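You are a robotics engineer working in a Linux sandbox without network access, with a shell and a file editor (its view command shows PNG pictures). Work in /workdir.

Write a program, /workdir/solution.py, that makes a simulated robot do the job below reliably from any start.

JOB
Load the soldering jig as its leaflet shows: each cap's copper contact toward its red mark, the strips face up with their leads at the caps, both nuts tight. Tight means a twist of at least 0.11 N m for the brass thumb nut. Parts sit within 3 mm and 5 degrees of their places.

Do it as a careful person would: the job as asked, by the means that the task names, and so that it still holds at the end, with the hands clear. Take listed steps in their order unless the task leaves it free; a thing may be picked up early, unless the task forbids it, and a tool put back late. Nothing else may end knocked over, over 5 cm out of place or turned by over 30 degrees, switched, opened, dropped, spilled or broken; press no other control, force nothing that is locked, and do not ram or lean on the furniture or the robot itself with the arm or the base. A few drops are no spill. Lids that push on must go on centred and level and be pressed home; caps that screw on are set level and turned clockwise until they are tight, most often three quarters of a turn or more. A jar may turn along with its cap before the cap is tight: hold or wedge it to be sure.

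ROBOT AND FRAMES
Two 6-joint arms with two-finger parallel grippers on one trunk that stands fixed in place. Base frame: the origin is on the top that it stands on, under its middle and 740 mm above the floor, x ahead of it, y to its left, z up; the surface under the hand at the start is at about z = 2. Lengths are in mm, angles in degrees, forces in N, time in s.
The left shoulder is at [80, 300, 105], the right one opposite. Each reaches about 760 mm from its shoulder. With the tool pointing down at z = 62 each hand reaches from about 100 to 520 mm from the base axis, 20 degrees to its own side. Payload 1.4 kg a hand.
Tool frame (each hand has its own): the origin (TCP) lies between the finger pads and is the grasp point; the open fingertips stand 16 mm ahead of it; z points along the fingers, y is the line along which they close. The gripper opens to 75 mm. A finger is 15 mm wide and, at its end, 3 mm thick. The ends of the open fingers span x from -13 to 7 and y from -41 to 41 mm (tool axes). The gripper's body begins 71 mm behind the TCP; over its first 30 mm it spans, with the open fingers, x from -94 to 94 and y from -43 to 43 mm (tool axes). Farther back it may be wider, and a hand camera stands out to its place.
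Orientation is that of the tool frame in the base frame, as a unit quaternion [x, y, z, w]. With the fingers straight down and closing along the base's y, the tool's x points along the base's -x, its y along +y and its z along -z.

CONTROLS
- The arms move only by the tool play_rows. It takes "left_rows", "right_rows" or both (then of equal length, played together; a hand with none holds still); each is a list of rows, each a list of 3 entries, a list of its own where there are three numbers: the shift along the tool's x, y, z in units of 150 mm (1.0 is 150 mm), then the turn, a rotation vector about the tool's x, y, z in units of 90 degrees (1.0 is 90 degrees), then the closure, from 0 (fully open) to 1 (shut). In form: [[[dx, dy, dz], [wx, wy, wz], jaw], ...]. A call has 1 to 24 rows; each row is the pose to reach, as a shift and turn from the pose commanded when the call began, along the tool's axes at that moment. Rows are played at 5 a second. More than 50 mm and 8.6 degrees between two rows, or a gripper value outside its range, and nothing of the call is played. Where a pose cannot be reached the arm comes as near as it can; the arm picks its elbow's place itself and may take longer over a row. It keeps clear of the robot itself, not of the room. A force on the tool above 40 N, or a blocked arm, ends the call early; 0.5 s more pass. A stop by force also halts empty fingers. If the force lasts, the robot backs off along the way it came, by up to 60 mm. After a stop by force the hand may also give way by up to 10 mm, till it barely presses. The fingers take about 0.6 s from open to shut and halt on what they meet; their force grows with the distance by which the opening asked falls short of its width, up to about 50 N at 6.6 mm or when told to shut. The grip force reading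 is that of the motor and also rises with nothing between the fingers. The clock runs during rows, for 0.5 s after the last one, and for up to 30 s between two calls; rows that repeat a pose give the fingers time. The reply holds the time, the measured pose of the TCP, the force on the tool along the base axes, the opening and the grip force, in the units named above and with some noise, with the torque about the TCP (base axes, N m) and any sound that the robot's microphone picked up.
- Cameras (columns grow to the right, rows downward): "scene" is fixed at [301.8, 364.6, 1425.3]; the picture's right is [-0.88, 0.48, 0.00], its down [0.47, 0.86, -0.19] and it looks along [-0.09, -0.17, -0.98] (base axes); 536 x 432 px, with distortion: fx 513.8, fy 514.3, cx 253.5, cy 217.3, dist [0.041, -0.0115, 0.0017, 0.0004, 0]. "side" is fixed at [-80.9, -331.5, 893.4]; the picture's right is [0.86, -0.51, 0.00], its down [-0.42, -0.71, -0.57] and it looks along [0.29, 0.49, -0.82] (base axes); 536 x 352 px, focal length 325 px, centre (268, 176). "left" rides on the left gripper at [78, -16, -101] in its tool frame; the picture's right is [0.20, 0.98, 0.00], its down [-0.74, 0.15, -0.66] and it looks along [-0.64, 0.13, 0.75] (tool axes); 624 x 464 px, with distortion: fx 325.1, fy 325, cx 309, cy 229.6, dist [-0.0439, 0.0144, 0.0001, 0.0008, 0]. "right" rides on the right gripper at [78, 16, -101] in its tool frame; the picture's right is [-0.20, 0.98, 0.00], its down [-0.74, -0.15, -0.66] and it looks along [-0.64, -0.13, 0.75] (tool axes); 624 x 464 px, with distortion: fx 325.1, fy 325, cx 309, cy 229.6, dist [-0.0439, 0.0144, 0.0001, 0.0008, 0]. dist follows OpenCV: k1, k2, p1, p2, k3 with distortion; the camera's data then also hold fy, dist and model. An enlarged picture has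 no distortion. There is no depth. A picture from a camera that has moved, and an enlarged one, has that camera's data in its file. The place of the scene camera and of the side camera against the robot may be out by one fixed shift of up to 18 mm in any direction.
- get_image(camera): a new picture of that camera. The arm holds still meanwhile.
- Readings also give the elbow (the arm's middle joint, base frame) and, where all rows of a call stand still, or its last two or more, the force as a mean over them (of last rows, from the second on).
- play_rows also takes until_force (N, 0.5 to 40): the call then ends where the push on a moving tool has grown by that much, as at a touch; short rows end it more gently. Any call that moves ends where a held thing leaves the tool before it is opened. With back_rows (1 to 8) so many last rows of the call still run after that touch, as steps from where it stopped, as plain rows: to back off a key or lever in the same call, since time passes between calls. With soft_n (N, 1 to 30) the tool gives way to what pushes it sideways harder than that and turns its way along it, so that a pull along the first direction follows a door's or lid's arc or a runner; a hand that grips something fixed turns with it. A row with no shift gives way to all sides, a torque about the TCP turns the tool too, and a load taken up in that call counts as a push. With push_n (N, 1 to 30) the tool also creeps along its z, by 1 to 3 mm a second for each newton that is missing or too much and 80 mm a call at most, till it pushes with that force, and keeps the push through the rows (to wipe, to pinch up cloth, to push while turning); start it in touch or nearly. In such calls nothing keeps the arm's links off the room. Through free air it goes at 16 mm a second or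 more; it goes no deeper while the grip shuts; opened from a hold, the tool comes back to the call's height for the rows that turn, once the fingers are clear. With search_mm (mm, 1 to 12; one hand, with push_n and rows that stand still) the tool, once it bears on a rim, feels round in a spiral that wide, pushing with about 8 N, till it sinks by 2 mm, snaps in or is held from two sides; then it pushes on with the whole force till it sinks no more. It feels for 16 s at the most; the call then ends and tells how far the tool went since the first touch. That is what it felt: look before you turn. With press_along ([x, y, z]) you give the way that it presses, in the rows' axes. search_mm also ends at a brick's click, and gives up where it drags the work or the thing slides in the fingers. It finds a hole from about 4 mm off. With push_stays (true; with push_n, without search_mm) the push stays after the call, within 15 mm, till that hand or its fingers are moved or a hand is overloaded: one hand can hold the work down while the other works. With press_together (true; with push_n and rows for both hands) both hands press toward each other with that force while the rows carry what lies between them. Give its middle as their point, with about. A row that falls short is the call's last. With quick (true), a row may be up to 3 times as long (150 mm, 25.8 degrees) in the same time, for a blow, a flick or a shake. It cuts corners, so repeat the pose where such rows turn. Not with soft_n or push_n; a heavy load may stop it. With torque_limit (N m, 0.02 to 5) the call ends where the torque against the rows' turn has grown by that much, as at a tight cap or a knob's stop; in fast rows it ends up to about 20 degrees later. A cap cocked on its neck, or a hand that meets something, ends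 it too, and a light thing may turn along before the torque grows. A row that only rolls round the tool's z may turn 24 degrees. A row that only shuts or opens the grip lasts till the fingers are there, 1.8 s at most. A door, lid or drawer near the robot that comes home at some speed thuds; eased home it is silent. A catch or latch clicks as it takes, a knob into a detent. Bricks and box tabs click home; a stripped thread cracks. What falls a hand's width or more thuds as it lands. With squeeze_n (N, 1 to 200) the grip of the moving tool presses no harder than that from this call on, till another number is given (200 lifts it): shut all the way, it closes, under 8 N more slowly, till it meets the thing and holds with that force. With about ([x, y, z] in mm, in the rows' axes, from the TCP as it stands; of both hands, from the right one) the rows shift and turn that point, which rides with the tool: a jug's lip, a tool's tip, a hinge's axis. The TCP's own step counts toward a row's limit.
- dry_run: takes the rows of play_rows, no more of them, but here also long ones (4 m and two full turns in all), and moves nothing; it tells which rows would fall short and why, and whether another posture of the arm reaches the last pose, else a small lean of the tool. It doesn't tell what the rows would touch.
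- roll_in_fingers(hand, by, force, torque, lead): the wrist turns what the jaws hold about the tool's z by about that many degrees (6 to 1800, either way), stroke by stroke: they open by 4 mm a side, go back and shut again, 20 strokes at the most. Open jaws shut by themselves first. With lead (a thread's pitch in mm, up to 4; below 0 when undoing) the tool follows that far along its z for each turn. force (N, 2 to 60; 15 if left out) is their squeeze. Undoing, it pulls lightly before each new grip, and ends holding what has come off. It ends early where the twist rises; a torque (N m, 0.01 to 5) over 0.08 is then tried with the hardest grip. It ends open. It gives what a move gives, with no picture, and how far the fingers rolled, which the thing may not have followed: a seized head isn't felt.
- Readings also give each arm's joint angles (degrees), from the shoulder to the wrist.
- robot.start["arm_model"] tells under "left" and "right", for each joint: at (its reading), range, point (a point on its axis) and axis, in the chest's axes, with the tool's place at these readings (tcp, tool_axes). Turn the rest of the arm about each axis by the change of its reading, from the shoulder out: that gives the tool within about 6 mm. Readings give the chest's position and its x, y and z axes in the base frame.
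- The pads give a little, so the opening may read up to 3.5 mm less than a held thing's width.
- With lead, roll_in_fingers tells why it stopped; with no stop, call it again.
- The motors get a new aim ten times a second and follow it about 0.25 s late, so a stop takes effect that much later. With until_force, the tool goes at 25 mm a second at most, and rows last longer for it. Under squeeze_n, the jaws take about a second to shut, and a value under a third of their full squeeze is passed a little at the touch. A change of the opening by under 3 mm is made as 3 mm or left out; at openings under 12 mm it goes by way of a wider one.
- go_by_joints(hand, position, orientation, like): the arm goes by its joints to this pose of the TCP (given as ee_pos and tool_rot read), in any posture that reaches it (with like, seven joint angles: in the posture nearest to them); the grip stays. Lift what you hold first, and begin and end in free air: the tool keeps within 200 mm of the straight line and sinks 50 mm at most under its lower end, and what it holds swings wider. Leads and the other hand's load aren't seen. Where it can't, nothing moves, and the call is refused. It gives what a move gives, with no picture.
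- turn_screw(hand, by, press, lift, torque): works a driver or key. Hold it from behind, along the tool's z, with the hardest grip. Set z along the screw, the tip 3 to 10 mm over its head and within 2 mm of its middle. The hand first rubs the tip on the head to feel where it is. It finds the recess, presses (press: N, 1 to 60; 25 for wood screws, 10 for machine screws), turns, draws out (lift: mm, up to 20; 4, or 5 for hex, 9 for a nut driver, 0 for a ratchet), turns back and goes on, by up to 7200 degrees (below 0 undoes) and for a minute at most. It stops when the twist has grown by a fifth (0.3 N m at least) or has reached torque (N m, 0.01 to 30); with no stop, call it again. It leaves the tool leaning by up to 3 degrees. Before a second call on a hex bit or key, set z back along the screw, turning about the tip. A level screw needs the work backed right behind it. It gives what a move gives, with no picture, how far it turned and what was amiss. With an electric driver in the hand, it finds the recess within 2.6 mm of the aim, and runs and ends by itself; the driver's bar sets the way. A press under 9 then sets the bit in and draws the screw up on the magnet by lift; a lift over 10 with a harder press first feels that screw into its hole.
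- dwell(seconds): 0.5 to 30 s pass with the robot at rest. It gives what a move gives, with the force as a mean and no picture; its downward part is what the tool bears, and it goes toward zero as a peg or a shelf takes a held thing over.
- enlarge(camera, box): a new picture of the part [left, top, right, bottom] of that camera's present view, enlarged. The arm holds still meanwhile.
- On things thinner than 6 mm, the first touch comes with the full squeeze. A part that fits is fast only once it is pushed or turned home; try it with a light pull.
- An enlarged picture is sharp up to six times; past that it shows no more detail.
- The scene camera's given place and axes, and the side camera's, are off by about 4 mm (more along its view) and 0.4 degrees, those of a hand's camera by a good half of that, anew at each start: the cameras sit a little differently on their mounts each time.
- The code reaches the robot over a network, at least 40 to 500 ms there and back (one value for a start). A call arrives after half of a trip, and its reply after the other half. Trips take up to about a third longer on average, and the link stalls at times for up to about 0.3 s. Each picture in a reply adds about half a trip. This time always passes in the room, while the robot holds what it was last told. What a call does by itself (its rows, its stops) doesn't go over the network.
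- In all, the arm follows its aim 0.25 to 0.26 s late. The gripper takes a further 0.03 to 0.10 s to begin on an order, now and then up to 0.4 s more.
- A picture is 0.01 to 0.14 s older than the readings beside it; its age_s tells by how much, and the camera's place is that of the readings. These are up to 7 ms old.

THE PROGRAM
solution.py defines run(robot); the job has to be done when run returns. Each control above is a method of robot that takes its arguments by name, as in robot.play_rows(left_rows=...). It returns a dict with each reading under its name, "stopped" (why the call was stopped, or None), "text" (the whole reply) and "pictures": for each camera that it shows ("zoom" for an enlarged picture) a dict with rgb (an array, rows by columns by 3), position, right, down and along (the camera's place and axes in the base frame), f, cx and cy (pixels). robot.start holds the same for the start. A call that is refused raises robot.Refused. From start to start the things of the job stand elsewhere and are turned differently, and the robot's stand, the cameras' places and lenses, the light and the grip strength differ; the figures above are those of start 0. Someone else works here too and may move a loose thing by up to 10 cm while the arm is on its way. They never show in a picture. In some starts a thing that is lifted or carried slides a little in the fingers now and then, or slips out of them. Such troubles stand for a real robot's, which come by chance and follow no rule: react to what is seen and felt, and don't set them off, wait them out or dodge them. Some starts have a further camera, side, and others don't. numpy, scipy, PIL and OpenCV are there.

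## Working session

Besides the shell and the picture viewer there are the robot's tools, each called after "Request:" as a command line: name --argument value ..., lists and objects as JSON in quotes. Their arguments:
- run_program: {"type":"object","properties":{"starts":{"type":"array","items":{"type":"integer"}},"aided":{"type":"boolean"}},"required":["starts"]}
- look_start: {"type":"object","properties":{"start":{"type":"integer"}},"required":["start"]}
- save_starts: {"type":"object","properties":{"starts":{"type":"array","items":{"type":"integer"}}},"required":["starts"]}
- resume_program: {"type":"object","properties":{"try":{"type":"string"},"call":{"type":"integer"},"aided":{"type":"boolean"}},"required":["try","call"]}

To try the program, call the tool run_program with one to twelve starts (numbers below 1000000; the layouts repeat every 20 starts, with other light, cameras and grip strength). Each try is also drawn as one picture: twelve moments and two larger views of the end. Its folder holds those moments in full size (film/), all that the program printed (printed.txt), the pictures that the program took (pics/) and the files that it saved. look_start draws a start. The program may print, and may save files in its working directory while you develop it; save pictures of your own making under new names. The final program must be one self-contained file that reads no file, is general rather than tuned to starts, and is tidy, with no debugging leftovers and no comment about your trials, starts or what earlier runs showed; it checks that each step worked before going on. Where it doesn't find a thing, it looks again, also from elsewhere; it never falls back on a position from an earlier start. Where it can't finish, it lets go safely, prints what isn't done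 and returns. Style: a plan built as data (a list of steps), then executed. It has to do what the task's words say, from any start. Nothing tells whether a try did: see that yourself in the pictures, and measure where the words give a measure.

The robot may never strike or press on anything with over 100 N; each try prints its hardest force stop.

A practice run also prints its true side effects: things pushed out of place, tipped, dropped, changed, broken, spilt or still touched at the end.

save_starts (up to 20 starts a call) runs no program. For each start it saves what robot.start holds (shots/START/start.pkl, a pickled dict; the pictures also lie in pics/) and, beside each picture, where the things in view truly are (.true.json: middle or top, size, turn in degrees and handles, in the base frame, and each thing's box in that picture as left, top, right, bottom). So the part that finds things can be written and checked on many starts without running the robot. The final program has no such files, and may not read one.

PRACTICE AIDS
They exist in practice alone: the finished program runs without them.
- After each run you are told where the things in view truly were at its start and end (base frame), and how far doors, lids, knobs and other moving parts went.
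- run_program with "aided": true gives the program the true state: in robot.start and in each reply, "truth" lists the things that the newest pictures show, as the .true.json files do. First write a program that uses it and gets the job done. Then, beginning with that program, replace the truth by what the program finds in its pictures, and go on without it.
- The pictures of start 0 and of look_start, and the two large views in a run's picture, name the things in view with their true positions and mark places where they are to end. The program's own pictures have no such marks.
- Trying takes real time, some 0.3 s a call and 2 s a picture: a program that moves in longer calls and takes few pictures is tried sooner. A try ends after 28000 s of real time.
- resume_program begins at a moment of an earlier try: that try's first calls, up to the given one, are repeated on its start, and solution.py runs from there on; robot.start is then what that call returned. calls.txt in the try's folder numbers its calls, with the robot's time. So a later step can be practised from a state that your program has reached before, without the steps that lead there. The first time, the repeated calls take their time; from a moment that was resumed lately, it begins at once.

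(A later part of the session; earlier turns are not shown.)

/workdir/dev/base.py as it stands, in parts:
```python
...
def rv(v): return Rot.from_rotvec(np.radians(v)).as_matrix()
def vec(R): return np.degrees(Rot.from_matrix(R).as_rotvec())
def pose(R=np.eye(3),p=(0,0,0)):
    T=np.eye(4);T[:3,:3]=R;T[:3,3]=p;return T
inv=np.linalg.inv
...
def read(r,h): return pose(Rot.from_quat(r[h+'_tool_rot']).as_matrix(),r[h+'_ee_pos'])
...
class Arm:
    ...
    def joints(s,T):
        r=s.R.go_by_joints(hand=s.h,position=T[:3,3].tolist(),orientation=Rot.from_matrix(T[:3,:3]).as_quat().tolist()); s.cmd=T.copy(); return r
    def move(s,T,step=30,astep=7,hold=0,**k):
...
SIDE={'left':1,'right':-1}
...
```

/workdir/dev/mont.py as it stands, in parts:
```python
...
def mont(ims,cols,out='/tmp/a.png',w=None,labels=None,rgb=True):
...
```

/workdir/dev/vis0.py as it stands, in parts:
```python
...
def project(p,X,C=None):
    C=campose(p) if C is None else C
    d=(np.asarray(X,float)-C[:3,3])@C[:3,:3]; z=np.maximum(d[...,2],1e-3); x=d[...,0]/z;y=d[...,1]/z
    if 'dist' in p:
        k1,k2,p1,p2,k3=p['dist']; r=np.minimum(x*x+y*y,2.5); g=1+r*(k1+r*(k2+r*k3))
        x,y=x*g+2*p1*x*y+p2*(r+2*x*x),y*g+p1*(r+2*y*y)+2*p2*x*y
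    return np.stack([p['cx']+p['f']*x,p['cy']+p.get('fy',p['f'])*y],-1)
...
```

View /tmp/a.png

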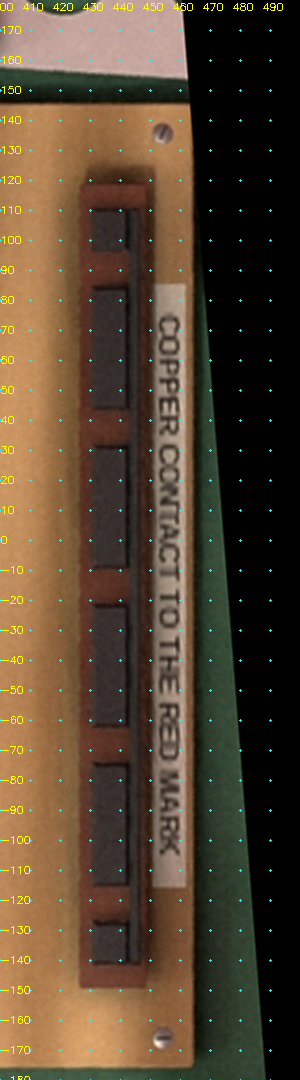

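```bash
cd /workdir && cat > dev/fit0.py <<'E'
COLOURS=dict(mat=(58,85,65),wood=(144,102,61),rail=(80,45,34),red=(155,35,29),black=(39,35,34),steel=(150,130,128),
             blue=(30,62,125),copper=(125,62,35),white=(200,188,182),yellow=(197,146,39),brass=(165,95,40),label=(160,140,120),dark=(20,20,15))
def box(mat,x0,x1,y0,y1,z0,z1,holes=(),use=True): return dict(mat=mat,box=(x0,x1,y0,y1),z=(z0,z1),holes=holes,use=use)
def disc(mat,x,y,r,z0,z1,holes=(),use=True): return dict(mat=mat,disc=(x,y,r),z=(z0,z1),holes=holes,use=use)
def apply(T,X): return np.asarray(X,float)@T[:3,:3].T+T[:3,3]
def circle_span(o,d,x,y,r):
    e=o[:2]-(x,y); a=(d[:,:2]**2).sum(1)+1e-12; b=d[:,:2]@e; q=b*b-a*(e@e-r*r); s=np.sqrt(np.maximum(q,0))
    return np.where(q>0,(-b-s)/a,np.inf),np.where(q>0,(-b+s)/a,-np.inf)
def hit(s,o,d):
    def slab(i,lo,hi):
        k=np.where(abs(d[:,i])<1e-9,1e-9,d[:,i]); a,b=(lo-o[i])/k,(hi-o[i])/k; return np.minimum(a,b),np.maximum(a,b)
    sp=[slab(2,*s['z'])]+([slab(0,*s['box'][:2]),slab(1,*s['box'][2:])] if 'box' in s else [circle_span(o,d,*s['disc'])])
    t0=np.max([a for a,b in sp],0);t1=np.min([b for a,b in sp],0)
    for h in s['holes']:
        a,b=circle_span(o,d,*h); t0=np.where((a<t0)&(t0<b),b,t0)
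    return np.where((t0<t1)&(t0>0),t0,np.inf)
def outline(s,eye,step,counts=None):
    P,N=[],[]
    def cnt(L,m):
        return max(m,int(L/step)) if counts is None else counts.pop(0)
    used=[]
    if 'box' in s:
        x0,x1,y0,y1=s['box']; c=np.array([(x0,y0),(x1,y0),(x1,y1),(x0,y1),(x0,y0)],float)
        for a,b in zip(c,c[1:]):
            L=np.linalg.norm(b-a); n=cnt(L,2); used.append(n); t=np.linspace(0,1,n+2)[1:-1,None]
            P.append(a+t*(b-a)); N.append(np.tile([(b-a)[1]/L,-(b-a)[0]/L],(n,1)))
    for (x,y,r),sg in ([(s['disc'],1)] if 'disc' in s else [])+[(h,-1) for h in s['holes']]:
        n=cnt(6.3*r,16); used.append(n); a=np.arange(n)*2*np.pi/n; u=np.c_[np.cos(a),np.sin(a)]
        P.append((x,y)+r*u); N.append(sg*u)
    P,N=np.vstack(P),np.vstack(N); z0,z1=s['z']
    X=np.c_[P,np.where(((eye[:2]-P)*N).sum(1)>0,z0,z1)]; N=np.c_[N,0*N[:,0]]; T=np.c_[-N[:,1],N[:,0],N[:,2]]
    if 'disc' in s and z1-z0>5:
        x,y,r=s['disc']; e=eye[:2]-(x,y); n=cnt((z1-z0)*2,3); used.append(n)
        for sg in(1,-1):
            a=np.arctan2(e[1],e[0])+sg*np.arccos(min(1,r/np.linalg.norm(e))); u=np.array([np.cos(a),np.sin(a),0])
            X=np.vstack([X,np.c_[np.tile((x,y)+r*u[:2],(n,1)),np.linspace(z0,z1,n+2)[1:-1]]]); N=np.vstack([N,np.tile(u,(n,1))]); T=np.vstack([T,np.tile([0,0,1],(n,1))])
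    return X,N,T,used
def logimg(p):
    if 'log' not in p: p['log']=np.log(cv2.GaussianBlur(p['rgb'].astype(np.float32),(0,0),.6)+12)
    return p['log']
def edges(p,body,T,others=(),step=2.,gap=1.5):
    """visible edge samples"""
    eye=apply(inv(T),p['position']); O=[outline(s,eye,step) if s['use'] else None for s in body]
    ids=[i for i,o in enumerate(O) if o]
    X,N,G=(np.vstack([O[i][k] for i in ids]) for k in range(3)); own=np.concatenate([[i]*len(O[i][0]) for i in ids])
    W=apply(T,X); uv=project(p,W); H,Wd=p['rgb'].shape[:2]; depth=(W-p['position'])@p['along']
    ok=(depth>20)&(uv>3).all(1)&(uv[:,0]<Wd-4)&(uv[:,1]<H-4)
    if 'mask' in p: ok[ok]&=~p['mask'][uv[ok,1].astype(int),uv[ok,0].astype(int)]
    idx=np.nonzero(ok)[0]; X,N,G,own,W,uv,depth=(a[ok] for a in(X,N,G,own,W,uv,depth))
    N,G=N@T[:3,:3].T,G@T[:3,:3].T; ray=W-p['position']; side=np.cross(ray,G); side/=np.linalg.norm(side,axis=1,keepdims=True)+1e-9
    side*=np.sign((side*N).sum(1))[:,None]
    t=project(p,W+.1*G)-uv; t/=np.linalg.norm(t,axis=1,keepdims=True)+1e-9; n=np.c_[t[:,1],-t[:,0]]
    n*=np.sign((n*(project(p,W+.1*side)-uv)).sum(1))[:,None]
    off=side*(gap*depth/p['f'])[:,None]; d=np.vstack([ray-off,ray+off])
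    allS=[(s,T) for s in body]+[(s,U) for b,U in others for s in b]
    ts=np.array([hit(s,apply(inv(U),p['position']),d@U[:3,:3]) for s,U in allS]+[np.full(len(d),1e6)]); first=ts.argmin(0)
    mats=[s['mat'] for s,U in allS]+['mat']; col=np.log(np.array([COLOURS[m] for m in mats])+12.)
    a,b=first[:len(X)],first[len(X):]; want=col[b]-col[a]; size=np.linalg.norm(want,axis=1)
    ok=(a==own)&(size>.1)&(ts.min(0)[len(X):]>1-4/depth)
    return dict(X=X[ok],uv=uv[ok],n=n[ok],want=want[ok]/size[ok,None],own=own[ok],idx=idx[ok],used=[o and o[3] for o in O],out=np.array(mats)[b][ok],eye=eye)
def responses(p,e,reach):
    s=np.arange(-reach-2,reach+2.1,.5); n=e['n']; t=np.c_[-n[:,1],n[:,0]]; prof=0
    for k in(-1.5,0,1.5):
        q=(e['uv'][:,None]+s[None,:,None]*n[:,None]+k*t[:,None]).astype(np.float32)
        prof=prof+cv2.remap(logimg(p),q[...,0],q[...,1],cv2.INTER_LINEAR,borderMode=cv2.BORDER_REPLICATE)/3
    g=prof[:,6:]-prof[:,:-6]; along=(g*e['want'][:,None]).sum(2); cos=along/(np.linalg.norm(g,axis=2)+.03)
    lin=np.exp(prof); fine=((lin[:,4:-2]-lin[:,2:-4])/(lin[:,6:]+lin[:,:-6])*e['want'][:,None]).sum(2)
    return s[3:-3],along,cos,lin
def match(p,e,reach):
    s,al,cos,lin=responses(p,e,reach)
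    sc=np.where(cos>.55,np.minimum(al,.35+.3*al),0)*np.exp(-.5*(s/(reach*.9))**2)
    peak=np.zeros_like(sc,bool); peak[:,1:-1]=(al[:,1:-1]>=al[:,:-2])&(al[:,1:-1]>al[:,2:]); sc=sc*peak
    k=sc.argmax(1).clip(1,len(s)-2); i=np.arange(len(k)); ok=(sc[i,k]>0)&(al[i,k]>.12)
    w=lin[i[:,None],(k+3)[:,None]+np.arange(-4,5)]; d=w[:,-1]-w[:,0]
    frac=((w-w[:,:1])*d[:,None]).sum(2)/((d*d).sum(1)[:,None]+1e-6)
    sub=2-.5*(frac.sum(1)-.5)
    return s[k]+sub.clip(-1,1),ok
def nudge(T,x,c): return pose(rv(x[3:]),c+x[:3]-rv(x[3:])@c)@T
def fit(pics,body,T,sigma,others=(),reaches=(8,5,3,2,2),step=2.,centre=None):
    T0=T; x=np.zeros(6); sigma=np.asarray(sigma,float); c=T[:3,3] if centre is None else centre
    for reach in reaches:
        obs=[];tot=0
        for p in pics:
            e=edges(p,body,T,others,step)
            if not len(e['X']): continue
            d,ok=match(p,e,reach); tot+=len(ok); e['d']=d; e['ok']=ok; e['to']=e['uv']+d[:,None]*e['n']; obs.append((p,e))
        if not obs: return T,dict(n=0,tot=0,rms=9,obs=[])
        def res(x):
            U=nudge(T0,x,c); return np.concatenate([((project(p,apply(U,e['X']))-e['to'])*e['n']).sum(1)[e['ok']] for p,e in obs])
        for it in range(4):
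            r=res(x); J=np.array([(res(x+1e-3*v)-r)/1e-3 for v in np.eye(6)]).T
            sc=max(.4,reach/(2+it)/1.5); w=1/(1+(r/sc)**2)**2/.8**2
            A=J.T@(J*w[:,None])+np.diag(sigma**-2); x=x-np.linalg.solve(A,J.T@(w*r)+x/sigma**2)
        T=nudge(T0,x,c)
    r=res(x); g=abs(r)<1
    return T,dict(n=int(g.sum()),tot=tot,rms=float(np.sqrt(np.mean(r[g]**2))) if g.any() else 9,obs=obs,sd=np.sqrt(np.diag(inv(A))),x=x,r=r)
def slide(p,body,T,others,reach,turns=(0,),step=4.):
    """best shift of the outline in the picture"""
    L=cv2.GaussianBlur(logimg(p),(0,0),1.5); gx,gy=cv2.Sobel(L,-1,1,0)/8,cv2.Sobel(L,-1,0,1)/8; best=(-1,)
    pad=lambda g:cv2.copyMakeBorder(g,reach,reach,reach,reach,0); gx,gy=pad(gx),pad(gy)
    for a in turns:
        U=nudge(T,np.r_[0,0,0,a*p['along']],p['position']+p['along']*150); e=edges(p,body,U,others,step); S=0
        for (u,v),n,w in zip(e['uv'].round().astype(int),e['n'],e['want'].astype(np.float32)):
            S=S+np.clip((gx[v:v+2*reach+1:2,u:u+2*reach+1:2]@w)*n[0]+(gy[v:v+2*reach+1:2,u:u+2*reach+1:2]@w)*n[1],-.02,.06)
        if np.ndim(S) and S.max()>best[0]: best=(S.max(),U,np.array(np.unravel_index(S.argmax(),S.shape))[::-1]*2-reach,e)
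    _,U,(du,dv),e=best; c=apply(U,e['X']).mean(0); z=(c-p['position'])@p['along']
    return pose(p=(du*p['right']+dv*p['down'])*z/p['f'])@U
def draw(p,info,s=2):
    im=cv2.resize(np.clip(p['rgb']*1.3,0,255).astype(np.uint8),None,fx=s,fy=s,interpolation=cv2.INTER_CUBIC)
    for q,e in info['obs']:
        if q is p:
            for uv,ok,d in zip(e['uv'],e['ok'],e['d']): cv2.circle(im,tuple(((uv+.5)*s-.5).round().astype(int)),1,(0,255,0) if ok and abs(d)<1 else (255,0,255),-1)
    return im
E
cat > dev/jig0.py <<'E'
PAR=dict(bx0=-40,bx1=202,by=160,zb=12,px0=-29,px1=24.5,py=150,zp=15,pr=22,rx1=64,ry=147,zr=22,fx0=165,fx1=187,fy=133,mx0=-37,mx1=-31,my=5,
  pinx=0,piny=139,pinr=3,pinz=30,sx=52,sy=137,sr=3,sz=50,cx0=28,cx1=39,slot=6.3,cy=125,zc=25,dx0=168.5,dx1=181,wx0=25,wx1=184,zw=25,lx0=189,lx1=199,ly=100)
def jig(P):
    g=type('P',(),P); Y=52*np.arange(-2,3)
    B=[box('wood',g.bx0,g.bx1,-g.by,g.by,2,g.zb),box('rail',g.px0,g.px1,-g.py,g.py,g.zb,g.zp,[(0,y,g.pr) for y in Y]),
       box('rail',g.px1,g.rx1,-g.ry,g.ry,g.zb,g.zr),box('rail',g.fx0,g.fx1,-g.fy,g.fy,g.zb,g.zr)]
    B+=[box('red',g.mx0,g.mx1,y-g.my,y+g.my,g.zb,g.zb+.1) for y in Y]
    B+=[disc('steel',g.pinx,s*g.piny,g.pinr,g.zp,g.pinz) for s in(1,-1)]+[disc('steel',g.sx,s*g.sy,g.sr,g.zr,g.sz) for s in(1,-1)]
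    ys=np.r_[-g.cy,np.c_[Y-g.slot,Y+g.slot].ravel(),g.cy].reshape(-1,2)
    B+=[box('black',a,b,y0,y1,g.zr,g.zc) for a,b in((g.cx0,g.cx1),(g.dx0,g.dx1)) for y0,y1 in ys]
    B+=[box('black',g.wx0,g.cx0,-g.cy,g.cy,g.zr,g.zw),box('black',g.dx1,g.wx1,-g.cy,g.cy,g.zr,g.zw),box('label',g.lx0,g.lx1,-g.ly,g.ly,g.zb,g.zb+.1,use=False)]
    return B
E
cat > /tmp/k.py <<'E'
for f in 'base mont vis0 fit0 jig0'.split(): exec(open(f'dev/{f}.py').read())
log=pickle.load(open('runs/005_start11/log.pkl','rb'))
looks=[]
for n,k,r,t in log:
    if n=='play_rows': last=r
    if n=='get_image': looks.append(dict(h=k['camera'],r=last,pics=[r['pictures'][k['camera']]]))
    if n=='enlarge': looks[-1]['pics'].append(r['pictures']['zoom'])
J0=pose(p=[260,0,0]);B=jig(PAR);ims=[]
for L in looks:
    p=L['pics'][0];t=time.time()
    T=slide(p,B,J0,(),50,(-4,-2,0,2,4))
    T,info=fit([p],B,T,[30,30,30,8,8,8],reaches=(12,10,8,6,4,3,2),centre=p['position']+p['along']*130)
    L['T']=T; print(L['h'],T[:3,3],vec(T[:3,:3]),info['n'],info['tot'],round(info['rms'],2),round(time.time()-t,1)); ims.append(draw(p,info,1))
mont(ims[:12],3,w=624)
for L in looks:
    for p in L['pics']: p.pop('log',0)
pickle.dump(looks,open('/tmp/looks.pkl','wb'))
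E
python3 /tmp/k.py
```

```text
left [258.16  -6.2    5.76] [-0.01  1.66  0.79] 759 2043 0.34 0.3
left [258.69  -7.82   2.6 ] [0.63 1.17 0.94] 1191 2207 0.46 0.3
left [257.06  -9.98   2.53] [0.35 2.31 1.12] 619 1326 0.36 0.2
left [258.06  -7.14   3.1 ] [0.97 1.15 0.67] 955 2348 0.47 0.3
left [258.1   -7.06   0.52] [-0.73  0.84  0.36] 723 2137 0.47 0.3
left [256.53  -9.21  -3.  ] [-1.29  0.78  0.46] 702 2285 0.51 0.3
left [257.9   -6.16   3.93] [0.36 1.06 0.67] 1007 1773 0.48 0.3
left [254.02  -5.7    3.92] [0.02 0.55 0.85] 1189 2179 0.4 0.3
left [259.86  -7.81   3.32] [0.69 1.08 0.86] 1040 2347 0.46 0.3
left [259.44  -6.47   4.67] [0.93 0.41 0.91] 977 2096 0.46 0.3
left [255.27  -7.66   3.93] [-0.17  1.83  1.18] 878 1711 0.44 0.3
left [256.34  -8.12   2.85] [0.75 2.34 0.73] 1143 2259 0.46 0.3
left [257.75  -7.19   2.42] [0.77 1.19 0.83] 620 2315 0.43 0.3
left [257.23  -8.64   1.7 ] [0.57 1.59 1.08] 923 1791 0.43 0.3
left [255.94 -10.77   4.11] [0.32 1.67 0.73] 658 1705 0.43 0.3
left [255.17  -9.8    2.39] [0.58 1.63 0.81] 1084 2185 0.4 0.3
left [255.39  -9.26   4.2 ] [0.11 2.47 0.93] 858 1839 0.48 0.3
left [256.75 -10.8    2.53] [0.23 2.33 0.86] 729 1351 0.48 0.2
left [258.06  -5.72   4.52] [0.8  1.37 0.68] 935 2198 0.44 0.3
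left [256.69  -9.82   2.5 ] [0.54 1.72 0.97] 939 2078 0.52 0.3
left [255.97  -6.74   2.88] [0.85 1.19 0.54] 1149 2312 0.45 0.3
left [259.45  -3.68   3.87] [-0.02  2.6   1.1 ] 551 2177 0.52 0.3
left [257.02  -9.77   2.77] [0.66 1.15 0.86] 1088 2175 0.43 0.3
left [255.48  -8.95   4.23] [-0.08  1.93  1.09] 836 1829 0.44 0.3
right [263.34  -3.57   5.67] [-0.63 -2.2   2.19] 1147 2163 0.35 0.3
right [263.48 -10.18   0.95] [-0.25 -1.62  2.26] 1118 2266 0.44 0.3
right [255.77 -11.37  -6.  ] [-1.1  -1.6   2.98] 1389 2337 0.41 0.3
right [262.01  -4.05   2.14] [-0.84 -2.24  2.29] 1395 2332 0.41 0.3
right [258.96  -4.53   1.  ] [-1.34 -1.59  2.52] 1080 2341 0.45 0.3
right [263.37  -2.17   5.51] [-0.19 -1.71  2.18] 816 1697 0.39 0.3
right [253.36 -13.42  -7.42] [-1.18 -1.29  2.99] 716 1687 0.49 0.3
right [262.88 -11.51   0.72] [-0.62 -2.23  2.26] 1009 1782 0.44 0.3
right [258.37  -5.78   5.24] [-0.9  -1.18  3.02] 1007 2183 0.36 0.3
right [261.95  -7.63   2.53] [-0.55 -0.38  3.01] 987 1871 0.51 0.3
right [258.9  -14.25  -3.22] [-0.7  -1.74  2.5 ] 793 1583 0.48 0.3
right [260.79  -4.82  -1.28] [-0.26 -2.06  2.78] 1196 2113 0.42 0.3
right [259.17  -2.82  -0.48] [-0.99 -1.44  2.58] 1098 2090 0.5 0.3
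right [260.38  -0.24  -2.68] [-1.05 -2.28  2.45] 666 2153 0.4 0.3
right [252.15  -9.07  -5.24] [-0.87 -0.37  3.56] 760 2249 0.48 0.3
right [261.81  -8.68  -2.81] [ 0.13 -1.42  2.25] 851 2332 0.49 0.4
right [263.9   -6.98   5.54] [ 0.11 -1.96  3.23] 1079 2130 0.47 0.3
right [259.18  -9.62  -8.13] [-0.51 -1.28  2.36] 802 1848 0.47 0.3
right [264.69  -5.53   1.92] [ 0.08 -2.66  1.81] 985 2196 0.43 0.3
right [258.69  -9.19  -1.27] [-0.93 -0.67  2.88] 1068 2395 0.43 0.4
right [258.71  -7.5   -3.26] [-1.31 -0.77  2.86] 810 2306 0.45 0.3
right [259.96  -4.37  -0.11] [-1.13 -2.48  2.3 ] 1141 2153 0.42 0.3
right [265.04 -10.15   1.26] [-0.7  -1.9   2.77] 941 1861 0.46 0.3
right [260.78   0.09   5.55] [-0.65 -2.22  2.61] 695 1521 0.47 0.3
```

View /tmp/a.png

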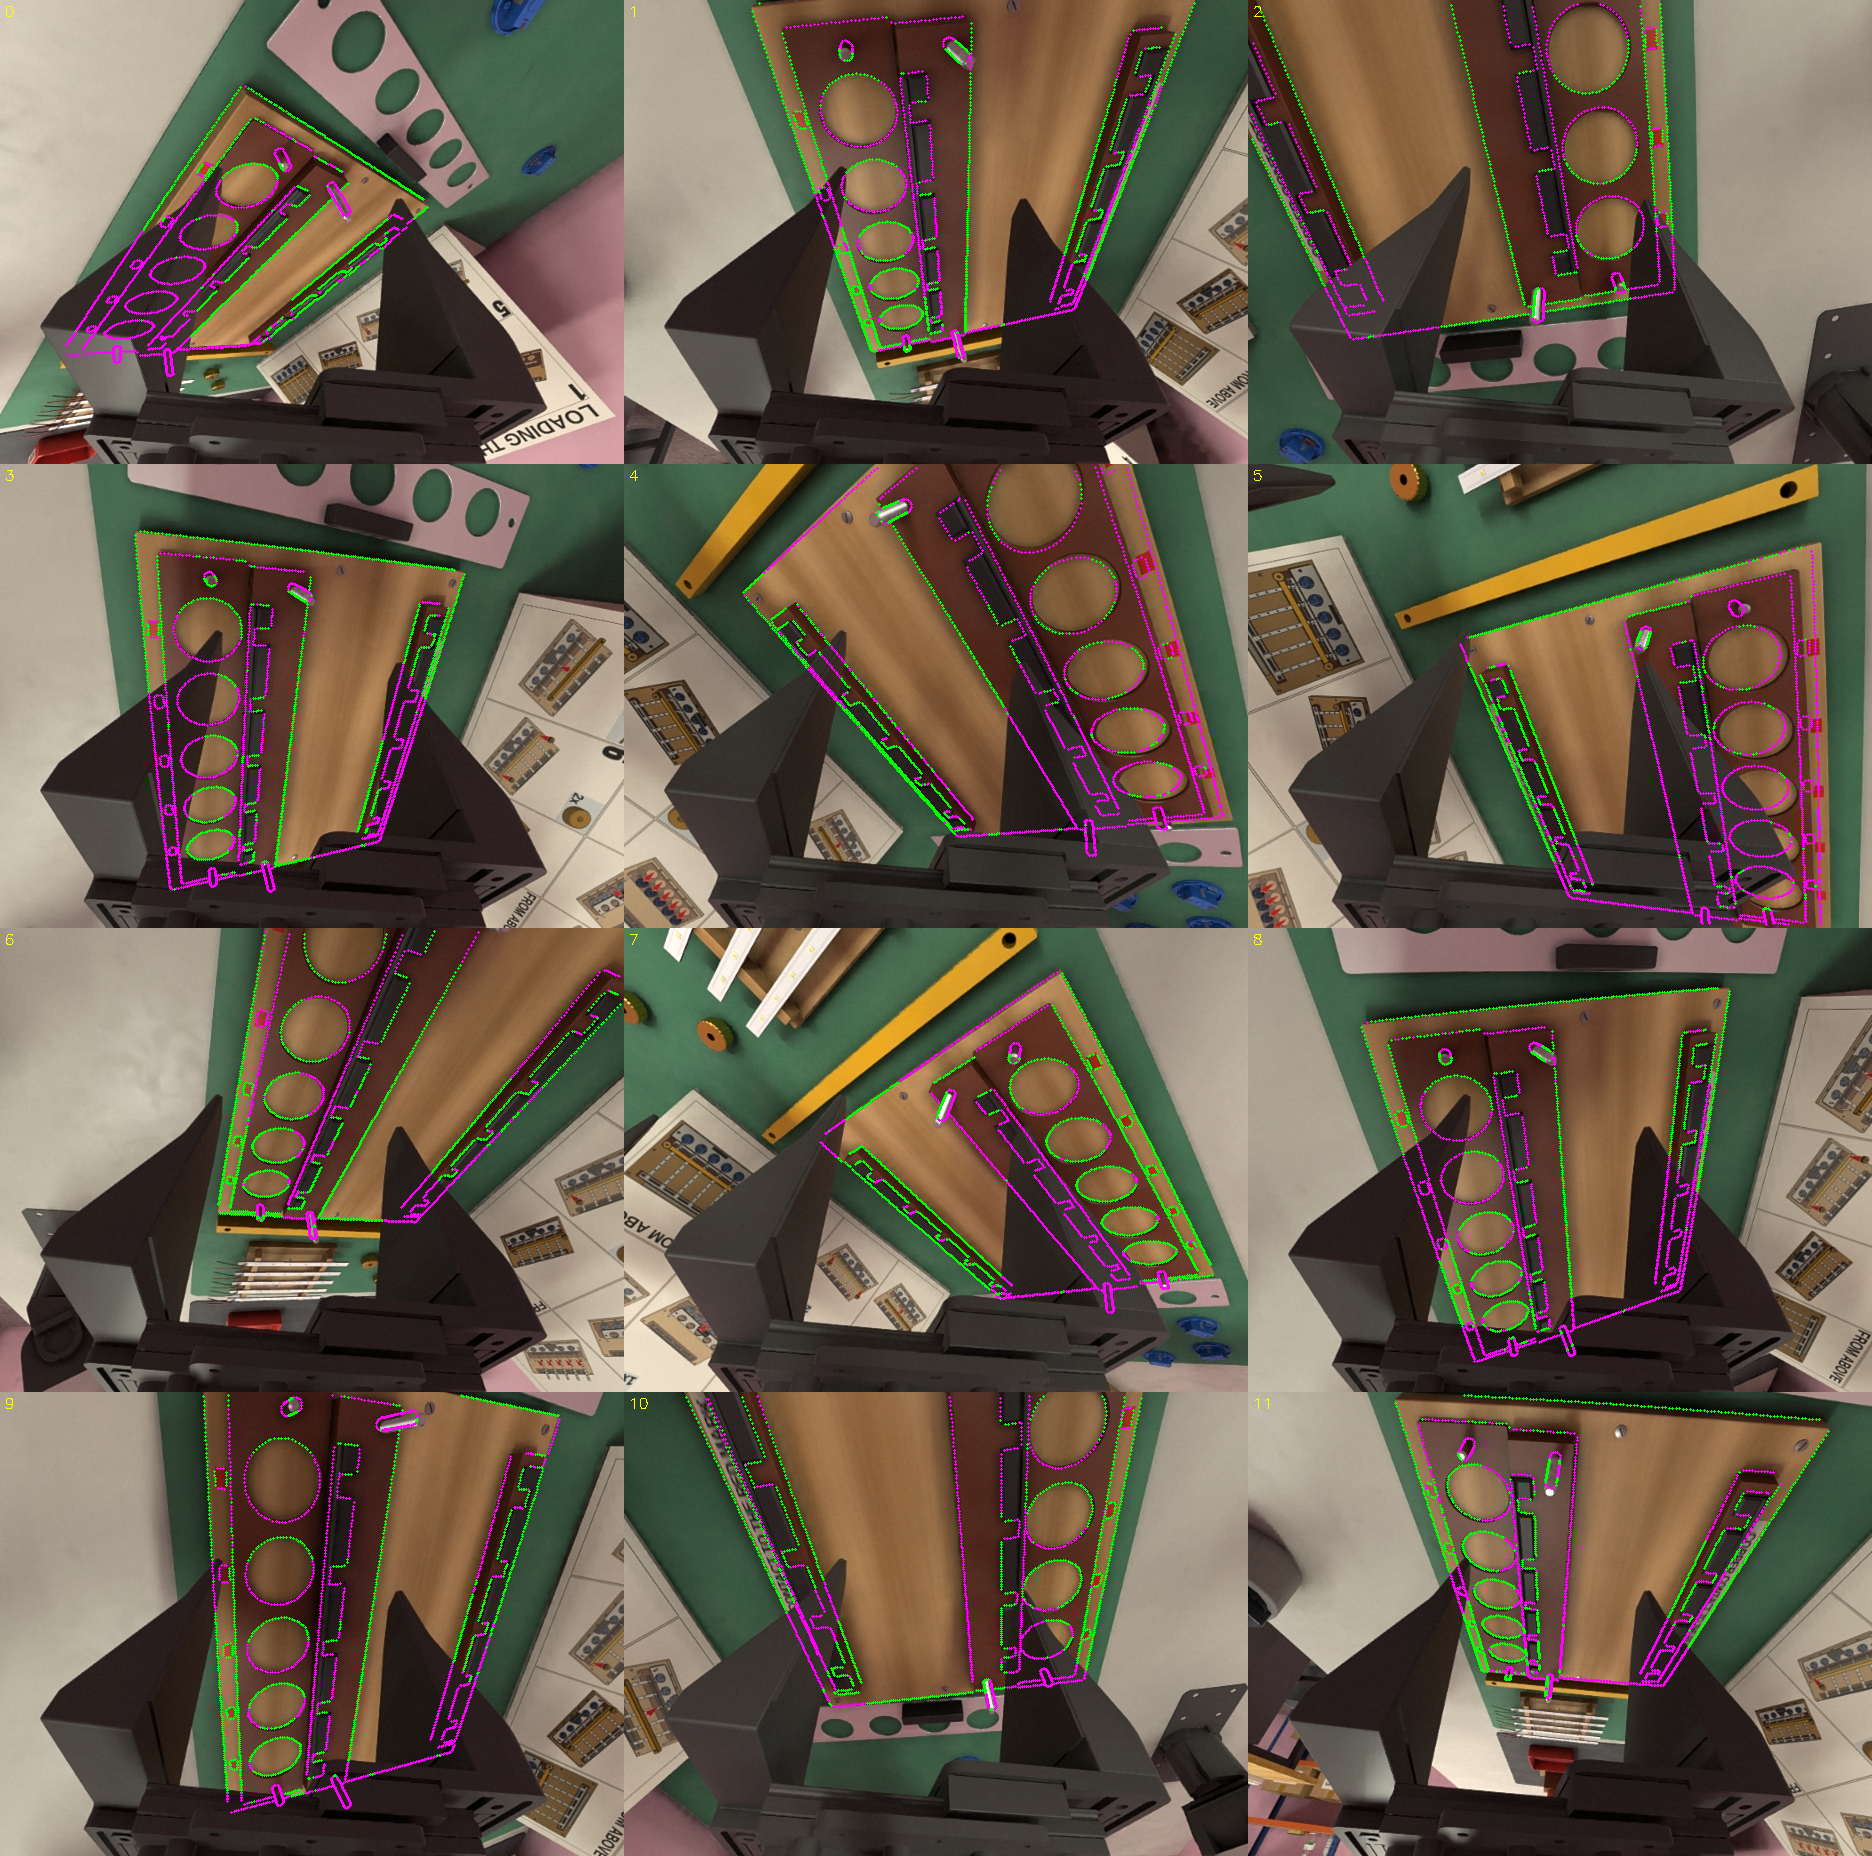

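```bash
cd /workdir && cat > dev/ba.py <<'E'
def model_pts(body,e,step=2.):
    return np.vstack([outline(s,e['eye'],step,list(u))[0] for s,u in zip(body,e['used']) if u])[e['idx']]
def bundle(looks,make,P,free,reaches,key='T',others=lambda L:(),step=2.,sig=(30,30,30,8,8,8),verbose=True):
    for reach in reaches:
        B=make(P); Bs=[make({**P,k:P[k]+.01}) for k in free]; A=np.eye(len(free))*.05; b=np.zeros(len(free)); n=0;tot=0;ss=[]
        for L in looks:
            T,info=fit(L['pics'],B,L[key],sig,others(L),reaches=(reach,),step=step); L[key]=T; L['info']=info
            Jp,Jx,R=[],[],[]
            for p,e in info['obs']:
                f=lambda X,U:((project(p,apply(U,X))-e['to'])*e['n']).sum(1)[e['ok']]
                r=f(e['X'],T); R.append(r)
                Jp.append(np.array([(f(model_pts(b_,e,step),T)-r)/.01 for b_ in Bs]).T.reshape(len(r),len(free)))
                Jx.append(np.array([(f(e['X'],nudge(T,1e-3*v,T[:3,3]))-r)/1e-3 for v in np.eye(6)]).T)
            if not R: continue
            Jp,Jx,r=np.vstack(Jp),np.vstack(Jx),np.concatenate(R); Jp[abs(Jp)>40]=0; w=1/(1+(r/max(.6,reach/2.5))**2)**2
            H=Jx.T@(Jx*w[:,None])+np.diag(np.array(sig,float)**-2); K=Jp.T@(Jx*w[:,None])
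            A+=Jp.T@(Jp*w[:,None])-K@np.linalg.solve(H,K.T); b+=Jp.T@(w*r)-K@np.linalg.solve(H,Jx.T@(w*r)); n+=info['n'];tot+=info['tot'];ss.append(info['rms'])
        d=-np.linalg.solve(A,b).clip(-3,3)
        for k,v in zip(free,d): P[k]=P[k]+v
        if verbose: print(reach,n,tot,round(np.mean(ss),3),'maxstep',abs(d).max().round(2),flush=True)
    print({k:round(float(v),2) for k,v in P.items()}); return P
E
cat > /tmp/k.py <<'E'
for f in 'base mont vis0 fit0 jig0 ba'.split(): exec(open(f'dev/{f}.py').read())
looks=pickle.load(open('/tmp/looks.pkl','rb'))
for h in SIDE:
    S=np.array([L['pics'][0]['rgb'] for L in looks if L['h']==h]).astype(float)
    m=(np.percentile(S[...,0]-S[...,2],90,axis=0)<22)&(np.percentile(S[...,1],90,axis=0)<110); m[:150]=0; m[400:,80:540]=1
    m=cv2.dilate(cv2.morphologyEx(m.astype(np.uint8),cv2.MORPH_OPEN,np.ones((3,3))),np.ones((9,9)))
    for L in looks:
        if L['h']==h:
            p0=L['pics'][0]
            for p in L['pics']:
                H,W=p['rgb'].shape[:2];u,v=np.meshgrid(np.arange(W),np.arange(H))
                if p is p0: p['mask']=m>0;continue
                X=p['position']+100*(p['along']+((u-p['cx'])/p['f'])[...,None]*p['right']+((v-p['cy'])/p['f'])[...,None]*p['down']); q=project(p0,X).astype(np.float32)
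                p['mask']=cv2.remap(m,q[...,0],q[...,1],0)>0
sub=[dict(L,pics=L['pics'][:1]) for L in looks]
free=[k for k in PAR if k[0]!='l']
P=bundle(sub,jig,dict(PAR),free,(8,8,8,6,6,5,4,4,3,3,2),step=3.)
for L,s in zip(looks,sub):L['T']=s['T']
z=[L for L in looks if len(L['pics'])>1]
P=bundle(z,jig,P,free,(4,3,3,2),step=2.)
mont([draw(p,L['info'],1) for L in z[:4] for p in L['pics'][1:]],3,w=624)
for L in looks:
    L.pop('info',0)
    for p in L['pics']: p.pop('log',0)
pickle.dump((looks,P),open('/tmp/looks2.pkl','wb'))
E
time python3 /tmp/k.py
```

```text
8 28107 46989 0.46 maxstep 1.56
8 34746 45879 0.383 maxstep 1.3
8 36111 45776 0.38 maxstep 0.86
6 37002 45742 0.372 maxstep 0.8
6 37774 45734 0.362 maxstep 0.58
5 38569 45917 0.351 maxstep 0.79
4 39190 46065 0.335 maxstep 0.64
4 39581 46221 0.324 maxstep 0.46
3 39784 46280 0.323 maxstep 0.28
3 39990 46318 0.321 maxstep 0.19
2 40055 46344 0.322 maxstep 0.1
{'bx0': -39.82, 'bx1': 201.11, 'by': 159.7, 'zb': 13.56, 'px0': -29.3, 'px1': 25.62, 'py': 150.2, 'zp': 15.84, 'pr': 21.17, 'rx1': 63.82, 'ry': 145.92, 'zr': 24.65, 'fx0': 164.16, 'fx1': 185.73, 'fy': 131.89, 'mx0': -37.11, 'mx1': -31.19, 'my': 4.98, 'pinx': -0.63, 'piny': 138.11, 'pinr': 2.17, 'pinz': 31.39, 'sx': 53.92, 'sy': 134.93, 'sr': 2.9, 'sz': 54.64, 'cx0': 29.79, 'cx1': 40.12, 'slot': 5.35, 'cy': 124.25, 'zc': 26.55, 'dx0': 167.59, 'dx1': 179.95, 'wx0': 28.29, 'wx1': 183.89, 'zw': 27.24, 'lx0': 189.0, 'lx1': 199.0, 'ly': 100.0}
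4 62915 76040 0.404 maxstep 0.48
3 65632 76766 0.375 maxstep 0.17
3 65919 76950 0.372 maxstep 0.07
2 66008 77054 0.373 maxstep 0.06
{'bx0': -39.79, 'bx1': 201.48, 'by': 159.77, 'zb': 13.89, 'px0': -29.16, 'px1': 25.05, 'py': 150.09, 'zp': 16.31, 'pr': 21.34, 'rx1': 63.78, 'ry': 145.92, 'zr': 25.07, 'fx0': 164.25, 'fx1': 185.77, 'fy': 131.94, 'mx0': -37.07, 'mx1': -31.08, 'my': 5.01, 'pinx': -0.74, 'piny': 138.09, 'pinr': 2.24, 'pinz': 31.74, 'sx': 53.98, 'sy': 134.95, 'sr': 2.95, 'sz': 55.37, 'cx0': 29.57, 'cx1': 40.04, 'slot': 5.52, 'cy': 124.13, 'zc': 26.94, 'dx0': 167.98, 'dx1': 180.41, 'wx0': 28.38, 'wx1': 183.91, 'zw': 27.65, 'lx0': 189.0, 'lx1': 199.0, 'ly': 100.0}
real	1m41.863s
user	2m45.188s
sys	0m0.751s
```

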